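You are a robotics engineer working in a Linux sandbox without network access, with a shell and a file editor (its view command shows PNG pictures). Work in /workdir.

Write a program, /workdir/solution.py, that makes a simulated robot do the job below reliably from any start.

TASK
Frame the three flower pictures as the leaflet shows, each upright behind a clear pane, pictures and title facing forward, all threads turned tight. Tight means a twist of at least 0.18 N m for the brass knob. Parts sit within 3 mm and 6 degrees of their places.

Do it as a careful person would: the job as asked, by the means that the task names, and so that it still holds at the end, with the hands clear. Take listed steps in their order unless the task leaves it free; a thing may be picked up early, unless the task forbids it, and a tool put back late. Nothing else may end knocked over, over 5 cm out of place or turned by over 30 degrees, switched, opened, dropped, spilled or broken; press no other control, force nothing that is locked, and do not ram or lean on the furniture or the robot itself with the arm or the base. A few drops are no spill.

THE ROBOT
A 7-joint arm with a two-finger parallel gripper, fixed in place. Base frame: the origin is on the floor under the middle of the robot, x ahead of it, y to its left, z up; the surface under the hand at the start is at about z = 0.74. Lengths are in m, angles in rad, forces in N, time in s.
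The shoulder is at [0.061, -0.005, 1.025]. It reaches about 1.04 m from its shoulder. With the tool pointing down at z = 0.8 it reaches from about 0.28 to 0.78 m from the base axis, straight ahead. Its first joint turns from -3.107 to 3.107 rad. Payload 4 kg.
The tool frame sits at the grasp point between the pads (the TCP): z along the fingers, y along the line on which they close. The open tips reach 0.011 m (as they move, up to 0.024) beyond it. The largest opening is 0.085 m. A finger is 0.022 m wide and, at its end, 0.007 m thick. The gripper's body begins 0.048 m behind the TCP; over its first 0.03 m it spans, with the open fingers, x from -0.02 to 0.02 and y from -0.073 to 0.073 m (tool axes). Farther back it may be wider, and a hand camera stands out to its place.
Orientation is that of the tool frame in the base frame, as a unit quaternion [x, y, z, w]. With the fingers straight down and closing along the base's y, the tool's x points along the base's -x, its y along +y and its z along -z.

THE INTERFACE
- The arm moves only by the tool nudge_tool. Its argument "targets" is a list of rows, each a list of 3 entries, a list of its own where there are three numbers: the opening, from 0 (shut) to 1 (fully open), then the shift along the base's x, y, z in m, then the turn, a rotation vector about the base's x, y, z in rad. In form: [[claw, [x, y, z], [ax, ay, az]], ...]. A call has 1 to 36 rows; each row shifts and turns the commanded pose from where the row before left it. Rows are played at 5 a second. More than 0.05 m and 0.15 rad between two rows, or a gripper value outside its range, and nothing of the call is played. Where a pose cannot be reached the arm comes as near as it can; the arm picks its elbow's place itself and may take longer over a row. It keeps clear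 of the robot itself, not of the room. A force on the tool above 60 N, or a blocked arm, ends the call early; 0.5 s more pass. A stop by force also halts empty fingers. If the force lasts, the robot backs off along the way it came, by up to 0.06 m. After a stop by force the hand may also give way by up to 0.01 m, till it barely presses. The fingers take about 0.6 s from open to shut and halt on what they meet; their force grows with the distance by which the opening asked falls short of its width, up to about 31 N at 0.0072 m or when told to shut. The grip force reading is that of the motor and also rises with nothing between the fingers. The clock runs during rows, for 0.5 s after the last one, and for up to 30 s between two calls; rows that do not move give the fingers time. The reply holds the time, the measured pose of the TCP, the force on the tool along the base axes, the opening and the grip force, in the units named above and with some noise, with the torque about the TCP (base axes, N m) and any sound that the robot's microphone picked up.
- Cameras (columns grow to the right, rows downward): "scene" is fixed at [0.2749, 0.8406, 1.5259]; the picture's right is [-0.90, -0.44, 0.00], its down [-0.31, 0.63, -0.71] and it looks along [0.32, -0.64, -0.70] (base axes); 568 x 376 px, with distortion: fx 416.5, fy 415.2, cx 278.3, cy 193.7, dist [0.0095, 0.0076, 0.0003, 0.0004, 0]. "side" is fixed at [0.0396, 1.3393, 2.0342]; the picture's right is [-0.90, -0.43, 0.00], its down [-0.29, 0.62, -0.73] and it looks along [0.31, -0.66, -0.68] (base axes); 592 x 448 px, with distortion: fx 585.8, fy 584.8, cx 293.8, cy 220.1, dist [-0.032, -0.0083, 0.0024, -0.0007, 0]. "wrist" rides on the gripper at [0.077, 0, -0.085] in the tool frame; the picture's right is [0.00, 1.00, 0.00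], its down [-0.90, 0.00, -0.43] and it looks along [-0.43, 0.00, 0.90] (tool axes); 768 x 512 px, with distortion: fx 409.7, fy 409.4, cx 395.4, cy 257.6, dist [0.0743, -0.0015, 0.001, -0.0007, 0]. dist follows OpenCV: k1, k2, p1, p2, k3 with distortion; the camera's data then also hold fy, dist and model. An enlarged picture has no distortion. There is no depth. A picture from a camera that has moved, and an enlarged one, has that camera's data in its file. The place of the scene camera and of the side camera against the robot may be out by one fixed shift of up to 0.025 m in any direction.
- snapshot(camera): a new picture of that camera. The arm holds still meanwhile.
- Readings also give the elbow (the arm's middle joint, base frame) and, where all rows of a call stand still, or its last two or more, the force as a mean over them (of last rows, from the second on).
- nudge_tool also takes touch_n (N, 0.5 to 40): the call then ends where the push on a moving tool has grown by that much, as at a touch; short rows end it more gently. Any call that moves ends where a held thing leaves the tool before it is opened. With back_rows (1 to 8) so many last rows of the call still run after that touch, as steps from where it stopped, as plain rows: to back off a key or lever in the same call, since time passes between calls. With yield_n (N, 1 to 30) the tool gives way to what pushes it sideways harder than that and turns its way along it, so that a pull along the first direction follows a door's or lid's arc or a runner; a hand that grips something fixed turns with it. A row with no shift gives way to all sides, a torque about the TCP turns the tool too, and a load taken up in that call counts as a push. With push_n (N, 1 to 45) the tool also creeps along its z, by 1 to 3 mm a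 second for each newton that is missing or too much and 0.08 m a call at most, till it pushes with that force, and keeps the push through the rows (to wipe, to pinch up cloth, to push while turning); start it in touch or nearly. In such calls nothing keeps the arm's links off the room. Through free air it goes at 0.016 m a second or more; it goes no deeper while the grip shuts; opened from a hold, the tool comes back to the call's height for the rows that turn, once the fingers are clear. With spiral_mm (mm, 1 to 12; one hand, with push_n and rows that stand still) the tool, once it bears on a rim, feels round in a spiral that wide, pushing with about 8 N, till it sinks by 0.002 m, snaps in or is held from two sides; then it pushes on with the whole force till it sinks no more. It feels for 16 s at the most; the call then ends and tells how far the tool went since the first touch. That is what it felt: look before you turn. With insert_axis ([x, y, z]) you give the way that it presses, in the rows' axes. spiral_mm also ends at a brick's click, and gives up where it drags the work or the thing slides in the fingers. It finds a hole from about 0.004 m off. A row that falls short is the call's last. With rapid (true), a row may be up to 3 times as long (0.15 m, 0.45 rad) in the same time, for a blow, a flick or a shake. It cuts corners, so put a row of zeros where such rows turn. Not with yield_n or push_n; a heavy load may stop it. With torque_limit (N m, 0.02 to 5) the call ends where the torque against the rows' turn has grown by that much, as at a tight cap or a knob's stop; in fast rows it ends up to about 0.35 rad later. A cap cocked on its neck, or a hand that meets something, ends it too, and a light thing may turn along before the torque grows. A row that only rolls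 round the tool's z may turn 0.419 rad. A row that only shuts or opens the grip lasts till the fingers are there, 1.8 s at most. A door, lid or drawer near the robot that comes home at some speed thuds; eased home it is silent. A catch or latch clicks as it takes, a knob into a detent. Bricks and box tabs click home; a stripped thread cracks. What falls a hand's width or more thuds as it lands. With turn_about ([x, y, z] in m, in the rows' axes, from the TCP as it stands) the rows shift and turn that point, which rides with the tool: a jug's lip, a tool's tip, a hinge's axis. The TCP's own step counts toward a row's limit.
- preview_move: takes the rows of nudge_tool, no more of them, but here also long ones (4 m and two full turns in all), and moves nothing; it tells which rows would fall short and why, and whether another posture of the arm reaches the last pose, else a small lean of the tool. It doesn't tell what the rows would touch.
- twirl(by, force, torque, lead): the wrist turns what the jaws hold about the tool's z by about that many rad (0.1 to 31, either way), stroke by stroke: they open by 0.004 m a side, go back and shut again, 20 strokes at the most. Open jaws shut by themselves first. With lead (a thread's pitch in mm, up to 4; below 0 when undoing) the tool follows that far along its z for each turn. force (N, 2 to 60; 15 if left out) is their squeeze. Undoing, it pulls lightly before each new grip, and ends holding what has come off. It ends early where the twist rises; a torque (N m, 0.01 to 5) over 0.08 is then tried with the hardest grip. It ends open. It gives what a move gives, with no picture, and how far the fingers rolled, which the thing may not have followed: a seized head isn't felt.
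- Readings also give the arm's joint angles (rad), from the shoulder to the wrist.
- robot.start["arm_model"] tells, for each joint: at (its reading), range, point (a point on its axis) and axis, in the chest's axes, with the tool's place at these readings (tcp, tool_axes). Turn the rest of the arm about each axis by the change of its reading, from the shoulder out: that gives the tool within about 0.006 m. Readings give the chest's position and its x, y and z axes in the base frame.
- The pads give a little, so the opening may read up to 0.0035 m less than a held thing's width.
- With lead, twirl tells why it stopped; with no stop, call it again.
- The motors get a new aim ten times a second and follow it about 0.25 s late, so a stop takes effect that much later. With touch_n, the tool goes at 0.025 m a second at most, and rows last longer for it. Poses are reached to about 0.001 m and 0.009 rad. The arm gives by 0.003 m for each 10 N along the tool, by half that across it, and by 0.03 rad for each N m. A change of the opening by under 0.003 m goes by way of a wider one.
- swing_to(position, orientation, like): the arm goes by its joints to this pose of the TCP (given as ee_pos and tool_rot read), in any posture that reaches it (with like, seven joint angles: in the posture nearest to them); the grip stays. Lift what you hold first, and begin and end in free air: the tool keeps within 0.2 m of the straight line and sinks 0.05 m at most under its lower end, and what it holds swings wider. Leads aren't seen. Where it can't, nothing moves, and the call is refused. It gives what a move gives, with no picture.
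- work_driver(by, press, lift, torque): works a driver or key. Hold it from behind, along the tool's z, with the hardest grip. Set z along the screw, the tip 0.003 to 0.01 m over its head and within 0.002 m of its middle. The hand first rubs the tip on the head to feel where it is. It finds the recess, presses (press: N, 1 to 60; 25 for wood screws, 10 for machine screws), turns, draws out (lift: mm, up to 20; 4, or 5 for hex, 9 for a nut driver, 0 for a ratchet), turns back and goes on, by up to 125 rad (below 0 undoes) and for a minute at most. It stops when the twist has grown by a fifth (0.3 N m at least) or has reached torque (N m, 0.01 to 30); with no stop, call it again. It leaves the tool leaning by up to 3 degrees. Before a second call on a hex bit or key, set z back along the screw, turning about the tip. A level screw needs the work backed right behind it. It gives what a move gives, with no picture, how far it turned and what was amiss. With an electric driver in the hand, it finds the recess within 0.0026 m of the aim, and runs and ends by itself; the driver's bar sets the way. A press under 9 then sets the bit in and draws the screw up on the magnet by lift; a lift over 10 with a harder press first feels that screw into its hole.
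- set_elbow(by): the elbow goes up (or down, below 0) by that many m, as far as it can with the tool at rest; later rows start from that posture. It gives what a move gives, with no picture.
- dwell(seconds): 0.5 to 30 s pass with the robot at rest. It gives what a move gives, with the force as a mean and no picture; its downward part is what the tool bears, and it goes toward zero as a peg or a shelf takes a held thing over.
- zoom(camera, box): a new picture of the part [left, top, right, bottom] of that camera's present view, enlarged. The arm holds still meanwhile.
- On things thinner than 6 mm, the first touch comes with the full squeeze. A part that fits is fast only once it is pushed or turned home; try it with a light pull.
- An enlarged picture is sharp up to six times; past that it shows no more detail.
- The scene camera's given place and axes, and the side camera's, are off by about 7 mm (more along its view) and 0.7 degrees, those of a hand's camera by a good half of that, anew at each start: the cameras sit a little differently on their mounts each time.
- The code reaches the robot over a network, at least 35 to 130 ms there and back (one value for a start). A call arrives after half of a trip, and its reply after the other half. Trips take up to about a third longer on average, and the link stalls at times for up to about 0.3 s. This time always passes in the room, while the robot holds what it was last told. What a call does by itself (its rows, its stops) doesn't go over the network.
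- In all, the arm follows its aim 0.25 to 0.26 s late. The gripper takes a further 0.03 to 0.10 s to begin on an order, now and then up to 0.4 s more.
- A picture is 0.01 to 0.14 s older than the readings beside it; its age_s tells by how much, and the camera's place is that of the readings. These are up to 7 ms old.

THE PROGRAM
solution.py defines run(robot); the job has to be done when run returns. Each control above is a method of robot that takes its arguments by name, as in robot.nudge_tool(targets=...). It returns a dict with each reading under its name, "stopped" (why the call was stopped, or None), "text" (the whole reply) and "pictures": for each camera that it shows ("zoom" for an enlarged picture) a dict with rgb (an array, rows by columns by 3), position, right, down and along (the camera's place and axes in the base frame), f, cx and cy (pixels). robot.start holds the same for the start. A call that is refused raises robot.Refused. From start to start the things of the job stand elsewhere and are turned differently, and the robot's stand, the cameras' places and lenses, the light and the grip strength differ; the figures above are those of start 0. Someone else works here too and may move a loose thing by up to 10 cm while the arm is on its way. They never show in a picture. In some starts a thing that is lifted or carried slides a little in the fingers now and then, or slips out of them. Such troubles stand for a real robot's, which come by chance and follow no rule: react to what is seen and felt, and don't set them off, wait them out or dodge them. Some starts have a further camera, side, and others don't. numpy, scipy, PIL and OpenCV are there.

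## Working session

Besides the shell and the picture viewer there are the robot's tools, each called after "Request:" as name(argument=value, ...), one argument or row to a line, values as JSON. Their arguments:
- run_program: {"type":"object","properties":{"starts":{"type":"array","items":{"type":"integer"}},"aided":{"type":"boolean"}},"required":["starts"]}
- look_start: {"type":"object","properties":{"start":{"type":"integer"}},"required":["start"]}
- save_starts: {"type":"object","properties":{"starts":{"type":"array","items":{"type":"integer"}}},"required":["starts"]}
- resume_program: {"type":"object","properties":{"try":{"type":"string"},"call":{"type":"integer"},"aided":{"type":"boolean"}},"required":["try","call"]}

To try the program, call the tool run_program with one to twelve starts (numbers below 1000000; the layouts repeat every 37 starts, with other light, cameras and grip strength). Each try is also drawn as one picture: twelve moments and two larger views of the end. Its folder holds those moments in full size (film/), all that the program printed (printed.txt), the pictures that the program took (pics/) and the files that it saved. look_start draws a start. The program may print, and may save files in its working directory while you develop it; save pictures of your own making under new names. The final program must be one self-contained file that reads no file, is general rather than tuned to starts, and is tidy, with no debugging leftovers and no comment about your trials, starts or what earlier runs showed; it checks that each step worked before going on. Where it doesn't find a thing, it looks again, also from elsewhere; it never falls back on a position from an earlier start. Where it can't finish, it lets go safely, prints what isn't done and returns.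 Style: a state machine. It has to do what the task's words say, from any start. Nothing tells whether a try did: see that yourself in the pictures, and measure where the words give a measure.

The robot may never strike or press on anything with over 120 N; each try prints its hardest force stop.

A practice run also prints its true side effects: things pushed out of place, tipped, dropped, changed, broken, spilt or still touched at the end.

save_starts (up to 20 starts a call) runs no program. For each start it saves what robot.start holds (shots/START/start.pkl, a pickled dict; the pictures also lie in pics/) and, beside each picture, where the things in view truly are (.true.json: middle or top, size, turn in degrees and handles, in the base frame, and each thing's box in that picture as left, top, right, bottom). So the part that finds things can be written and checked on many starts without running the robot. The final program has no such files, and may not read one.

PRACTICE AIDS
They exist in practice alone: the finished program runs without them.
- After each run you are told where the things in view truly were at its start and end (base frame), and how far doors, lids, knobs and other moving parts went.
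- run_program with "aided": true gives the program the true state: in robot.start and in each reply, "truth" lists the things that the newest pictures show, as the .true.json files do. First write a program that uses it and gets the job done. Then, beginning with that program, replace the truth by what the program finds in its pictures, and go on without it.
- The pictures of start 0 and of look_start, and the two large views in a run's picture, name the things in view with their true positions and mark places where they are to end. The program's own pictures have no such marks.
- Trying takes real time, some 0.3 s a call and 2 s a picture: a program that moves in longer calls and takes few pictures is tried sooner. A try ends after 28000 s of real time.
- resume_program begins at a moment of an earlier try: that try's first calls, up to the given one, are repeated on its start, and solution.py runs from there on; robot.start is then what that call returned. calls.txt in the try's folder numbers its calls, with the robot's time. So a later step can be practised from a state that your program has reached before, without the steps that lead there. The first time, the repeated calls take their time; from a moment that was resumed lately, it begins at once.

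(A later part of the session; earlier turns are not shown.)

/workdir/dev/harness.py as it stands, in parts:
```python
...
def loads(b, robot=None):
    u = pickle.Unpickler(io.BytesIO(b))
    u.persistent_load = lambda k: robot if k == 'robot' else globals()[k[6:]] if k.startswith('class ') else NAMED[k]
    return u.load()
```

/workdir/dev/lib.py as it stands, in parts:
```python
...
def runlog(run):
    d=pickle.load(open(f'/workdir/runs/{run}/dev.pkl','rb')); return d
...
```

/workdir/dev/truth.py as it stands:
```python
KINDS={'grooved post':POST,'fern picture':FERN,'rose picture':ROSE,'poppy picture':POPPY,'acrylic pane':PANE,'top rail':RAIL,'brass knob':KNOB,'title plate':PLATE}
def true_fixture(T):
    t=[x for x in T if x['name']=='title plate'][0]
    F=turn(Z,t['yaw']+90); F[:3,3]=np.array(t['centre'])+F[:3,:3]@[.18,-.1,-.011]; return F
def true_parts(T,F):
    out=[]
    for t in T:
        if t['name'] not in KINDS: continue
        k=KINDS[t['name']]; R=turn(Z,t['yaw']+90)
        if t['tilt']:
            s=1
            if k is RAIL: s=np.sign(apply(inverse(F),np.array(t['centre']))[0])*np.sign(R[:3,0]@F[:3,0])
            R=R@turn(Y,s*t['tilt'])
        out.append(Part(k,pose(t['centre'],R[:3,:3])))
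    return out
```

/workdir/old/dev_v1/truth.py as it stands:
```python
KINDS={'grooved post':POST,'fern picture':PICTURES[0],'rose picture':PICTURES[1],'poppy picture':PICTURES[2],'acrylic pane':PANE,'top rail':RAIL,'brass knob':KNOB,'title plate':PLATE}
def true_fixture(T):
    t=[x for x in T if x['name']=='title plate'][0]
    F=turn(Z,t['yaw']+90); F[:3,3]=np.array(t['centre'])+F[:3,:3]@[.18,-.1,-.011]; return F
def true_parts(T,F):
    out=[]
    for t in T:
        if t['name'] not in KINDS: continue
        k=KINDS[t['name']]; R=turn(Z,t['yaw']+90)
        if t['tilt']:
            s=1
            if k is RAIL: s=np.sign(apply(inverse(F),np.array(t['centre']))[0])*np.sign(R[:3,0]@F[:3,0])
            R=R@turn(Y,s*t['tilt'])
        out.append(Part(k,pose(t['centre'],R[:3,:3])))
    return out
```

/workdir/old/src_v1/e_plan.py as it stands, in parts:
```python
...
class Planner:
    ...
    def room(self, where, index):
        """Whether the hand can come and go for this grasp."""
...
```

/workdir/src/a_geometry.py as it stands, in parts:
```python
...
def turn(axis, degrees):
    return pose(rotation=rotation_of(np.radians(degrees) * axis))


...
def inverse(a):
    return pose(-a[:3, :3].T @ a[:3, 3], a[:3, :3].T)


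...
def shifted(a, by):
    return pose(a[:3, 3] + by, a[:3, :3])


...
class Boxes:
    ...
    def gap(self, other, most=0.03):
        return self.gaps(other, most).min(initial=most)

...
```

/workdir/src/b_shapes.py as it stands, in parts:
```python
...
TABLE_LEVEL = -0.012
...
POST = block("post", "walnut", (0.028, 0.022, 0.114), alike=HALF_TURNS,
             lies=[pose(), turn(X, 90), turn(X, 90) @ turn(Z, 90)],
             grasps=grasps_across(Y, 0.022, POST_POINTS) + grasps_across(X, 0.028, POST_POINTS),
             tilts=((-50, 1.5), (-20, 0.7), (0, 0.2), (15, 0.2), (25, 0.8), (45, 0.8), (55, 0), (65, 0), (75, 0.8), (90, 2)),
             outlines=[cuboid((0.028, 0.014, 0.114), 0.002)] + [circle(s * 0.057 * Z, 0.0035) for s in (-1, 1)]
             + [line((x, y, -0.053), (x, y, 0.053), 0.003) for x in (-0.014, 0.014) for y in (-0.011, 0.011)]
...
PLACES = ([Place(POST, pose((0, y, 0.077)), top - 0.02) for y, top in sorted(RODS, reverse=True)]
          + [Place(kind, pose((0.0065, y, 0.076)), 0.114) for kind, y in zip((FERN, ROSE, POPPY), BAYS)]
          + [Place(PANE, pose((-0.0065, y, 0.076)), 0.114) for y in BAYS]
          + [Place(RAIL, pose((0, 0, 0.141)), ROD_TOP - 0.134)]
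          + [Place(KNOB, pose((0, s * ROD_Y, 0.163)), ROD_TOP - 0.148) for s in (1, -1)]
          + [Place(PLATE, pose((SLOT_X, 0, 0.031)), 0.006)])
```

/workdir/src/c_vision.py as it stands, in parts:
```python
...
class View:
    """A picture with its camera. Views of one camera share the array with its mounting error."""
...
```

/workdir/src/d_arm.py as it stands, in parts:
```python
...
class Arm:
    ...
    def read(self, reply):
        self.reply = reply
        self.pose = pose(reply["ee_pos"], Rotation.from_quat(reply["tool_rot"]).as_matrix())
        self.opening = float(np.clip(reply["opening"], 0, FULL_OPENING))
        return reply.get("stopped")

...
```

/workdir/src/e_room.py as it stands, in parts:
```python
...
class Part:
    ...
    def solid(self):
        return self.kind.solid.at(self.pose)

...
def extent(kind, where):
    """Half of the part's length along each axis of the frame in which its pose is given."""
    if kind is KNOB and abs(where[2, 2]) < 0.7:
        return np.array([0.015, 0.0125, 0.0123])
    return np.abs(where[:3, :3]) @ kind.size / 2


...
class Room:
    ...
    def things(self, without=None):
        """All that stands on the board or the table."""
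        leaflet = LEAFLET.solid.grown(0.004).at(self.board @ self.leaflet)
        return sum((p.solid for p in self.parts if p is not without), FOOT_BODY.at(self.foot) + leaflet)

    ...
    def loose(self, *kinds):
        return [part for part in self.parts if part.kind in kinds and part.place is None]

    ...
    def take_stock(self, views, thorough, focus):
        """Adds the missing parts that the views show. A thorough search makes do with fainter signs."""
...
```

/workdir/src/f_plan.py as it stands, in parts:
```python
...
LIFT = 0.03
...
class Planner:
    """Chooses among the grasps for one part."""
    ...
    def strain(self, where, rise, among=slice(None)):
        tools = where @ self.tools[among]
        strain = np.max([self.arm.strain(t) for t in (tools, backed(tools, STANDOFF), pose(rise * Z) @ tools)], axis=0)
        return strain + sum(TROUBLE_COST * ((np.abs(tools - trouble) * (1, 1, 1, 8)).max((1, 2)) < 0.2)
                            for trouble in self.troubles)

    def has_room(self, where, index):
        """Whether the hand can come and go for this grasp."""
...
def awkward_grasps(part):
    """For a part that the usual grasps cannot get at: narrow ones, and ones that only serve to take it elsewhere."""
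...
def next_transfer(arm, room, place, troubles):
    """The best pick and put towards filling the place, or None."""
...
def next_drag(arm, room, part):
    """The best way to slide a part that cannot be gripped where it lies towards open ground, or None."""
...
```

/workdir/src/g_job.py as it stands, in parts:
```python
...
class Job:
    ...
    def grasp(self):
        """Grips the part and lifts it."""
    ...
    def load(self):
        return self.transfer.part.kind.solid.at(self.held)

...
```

```bash
cd /workdir; cat > dev/gap.py <<'E'
exec(open('/workdir/dev/lib.py').read())
d=runlog('040_start2016')['saved']; S=loads(d[191][1]); arm,room=S['arm'],S['room']
base=[p for p in room.parts if p not in room.loose(POST)]
def V(i):
    f=f'/workdir/runs/038_start2016/pics/{i}_wrist.json'; j=json.load(open(f)); j['rgb']=cv2.imread(f[:-4]+'png')[...,::-1].copy(); return View(j,arm.mount,0.022)
def lay(x,y,lie=1,yaw=0):
    l=POST.lies[lie]; return room.board@shifted(turn(Z,yaw)@l,(x,y,TABLE_LEVEL+extent(POST,l)[2]))
E
cat > /tmp/g3.py <<'E'
exec(open('/workdir/dev/gap.py').read()); QUIET=1
ids=[int(f.split('/')[-1][:3]) for f in sorted(glob.glob('/workdir/runs/038_start2016/pics/*_wrist.png'))]
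for pair in ((294,298),(317,320),(338,343),(363,366),(410,413),(457,460),(550,553),(611,614),(702,705),(766,769),(807,810)):
    room.parts=list(base); room.take_stock([V(i) for i in pair],False,None)
    for p in room.loose(POST):
        l=inverse(room.board)@p.pose; t=next_transfer(arm,room,PLACES[3],[]); g=None if t else next_drag(arm,room,p)
        print(pair,l[:3,3],l[2,:3],t and (t.cost,t.grasp.tilt,t.grasp.play),g and g.shift,flush=True)
E
cat > /tmp/g4.py <<'E'
exec(open('/workdir/dev/gap.py').read()); QUIET=1
post=Part(POST,lay(.125,0)); room.parts=base+[post]; G=awkward_grasps(post); print(len(G))
for x in (0.1245,0.14,0.155):
    row=[]; t0=time.time()
    for y in (-0.43,-0.40,-0.37,-0.34,-0.31,-0.28,-0.26,-0.24,-0.22,-0.2,0.2,0.23,0.26,0.3,0.35):
        post.pose=lay(x,y)
        if post.solid.gap(room.things(post))<-0.004: row+=['#']; continue
        P=Planner(arm,room,post,[],G); s=P.strain(post.pose,LIFT); idx=np.flatnonzero(np.isfinite(s))
        row.append(f'{y}:{sum(P.has_room(post.pose,i) for i in idx)}')
    print(x,*row,round(time.time()-t0,1),flush=True)
E
export OMP_NUM_THREADS=1; (timeout 70 python /tmp/g3.py > /tmp/g3.txt 2>&1 &  timeout 70 python /tmp/g4.py; wait); cat /tmp/g3.txt
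```

```text
6940
0.1245 -0.43:1122 -0.4:640 -0.37:222 -0.34:98 -0.31:10 -0.28:0 -0.26:0 -0.24:0 -0.22:0 -0.2:0 0.2:0 0.23:0 0.26:0 0.3:10 0.35:15 6.4
0.14 -0.43:1351 -0.4:1087 -0.37:748 -0.34:468 -0.31:274 -0.28:144 # # # # # # # 0.3:57 0.35:50 4.0
0.155 -0.43:1485 -0.4:1420 -0.37:1267 -0.34:952 -0.31:745 -0.28:564 # # # # # # # 0.3:128 0.35:113 4.1
(294, 298) [ 0.126 -0.189 -0.001] [0. 1. 0.] None [ 0.   -0.03  0.  ]
(317, 320) [ 0.125 -0.23  -0.001] [0. 1. 0.] None [ 0.   -0.03  0.  ]
(338, 343) [ 0.125 -0.256 -0.001] [0. 1. 0.] None [-0.009  0.029 -0.   ]
(363, 366) [ 0.123 -0.23  -0.001] [ 0. -1.  0.] None [ 0.    -0.045  0.   ]
(410, 413) [ 0.124 -0.244 -0.001] [0. 1. 0.] None [ 0.   -0.03  0.  ]
(457, 460) [ 0.121 -0.261  0.003] [-0.533  0.846  0.003] None [ 0.   -0.03  0.  ]
(550, 553) [ 0.123 -0.238 -0.001] [ 0. -1.  0.] None [ 0.   -0.03  0.  ]
(611, 614) [ 0.123 -0.208 -0.001] [ 0. -1.  0.] None [ 0.   -0.03  0.  ]
(702, 705) [ 0.125 -0.262 -0.001] [0. 1. 0.] None [-0.009  0.029 -0.   ]
(766, 769) [ 0.124 -0.24  -0.001] [0. 1. 0.] None [ 0.   -0.03  0.  ]
(807, 810) [ 0.124 -0.238 -0.001] [0. 1. 0.] None [ 0.   -0.03  0.  ]
```

```bash
cd /workdir; for d in runs/037_start73 runs/038_start2029; do cmp solution.py $d/solution.py && echo "same as $d"; done; python -m py_compile solution.py && echo compiles; grep -nE "note\(|open\(|pickle|truth|LIMIT\b" solution.py; tail -3 solution.py; for d in runs/037_start* runs/038_start*; do echo "$(basename $d) lost=$(grep -cE 'left the tool|slipped out' $d/printed.txt) | $(tail -1 $d/printed.txt | cut -c1-50)"; done
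```

```text
same as runs/037_start73
same as runs/038_start2029
compiles

def run(robot):
    Job(robot).run()
037_start1000 lost=0 | The frame is built.
037_start1003 lost=0 | The frame is built.
037_start1005 lost=2 | The frame is built.
037_start1011 lost=0 | The frame is built.
037_start1014 lost=0 | The frame is built.
037_start1018 lost=0 | The frame is built.
037_start1021 lost=0 | The frame is built.
037_start1028 lost=3 | The frame is built.
037_start47 lost=0 | The frame is built.
037_start73 lost=1 | The frame is built.
038_start1998 lost=1 | The frame is built.
038_start2012 lost=0 | The frame is built.
038_start2016 lost=1 | Stopped: not found: post. Not done: post, fern pic
038_start2018 lost=1 | The frame is built.
038_start2019 lost=0 | The frame is built.
038_start2022 lost=0 | The frame is built.
038_start2023 lost=1 | The frame is built.
038_start2024 lost=0 | The frame is built.
038_start2025 lost=2 | The frame is built.
038_start2026 lost=4 | The frame is built.
038_start2028 lost=0 | The frame is built.
038_start2029 lost=0 | The frame is built.
```

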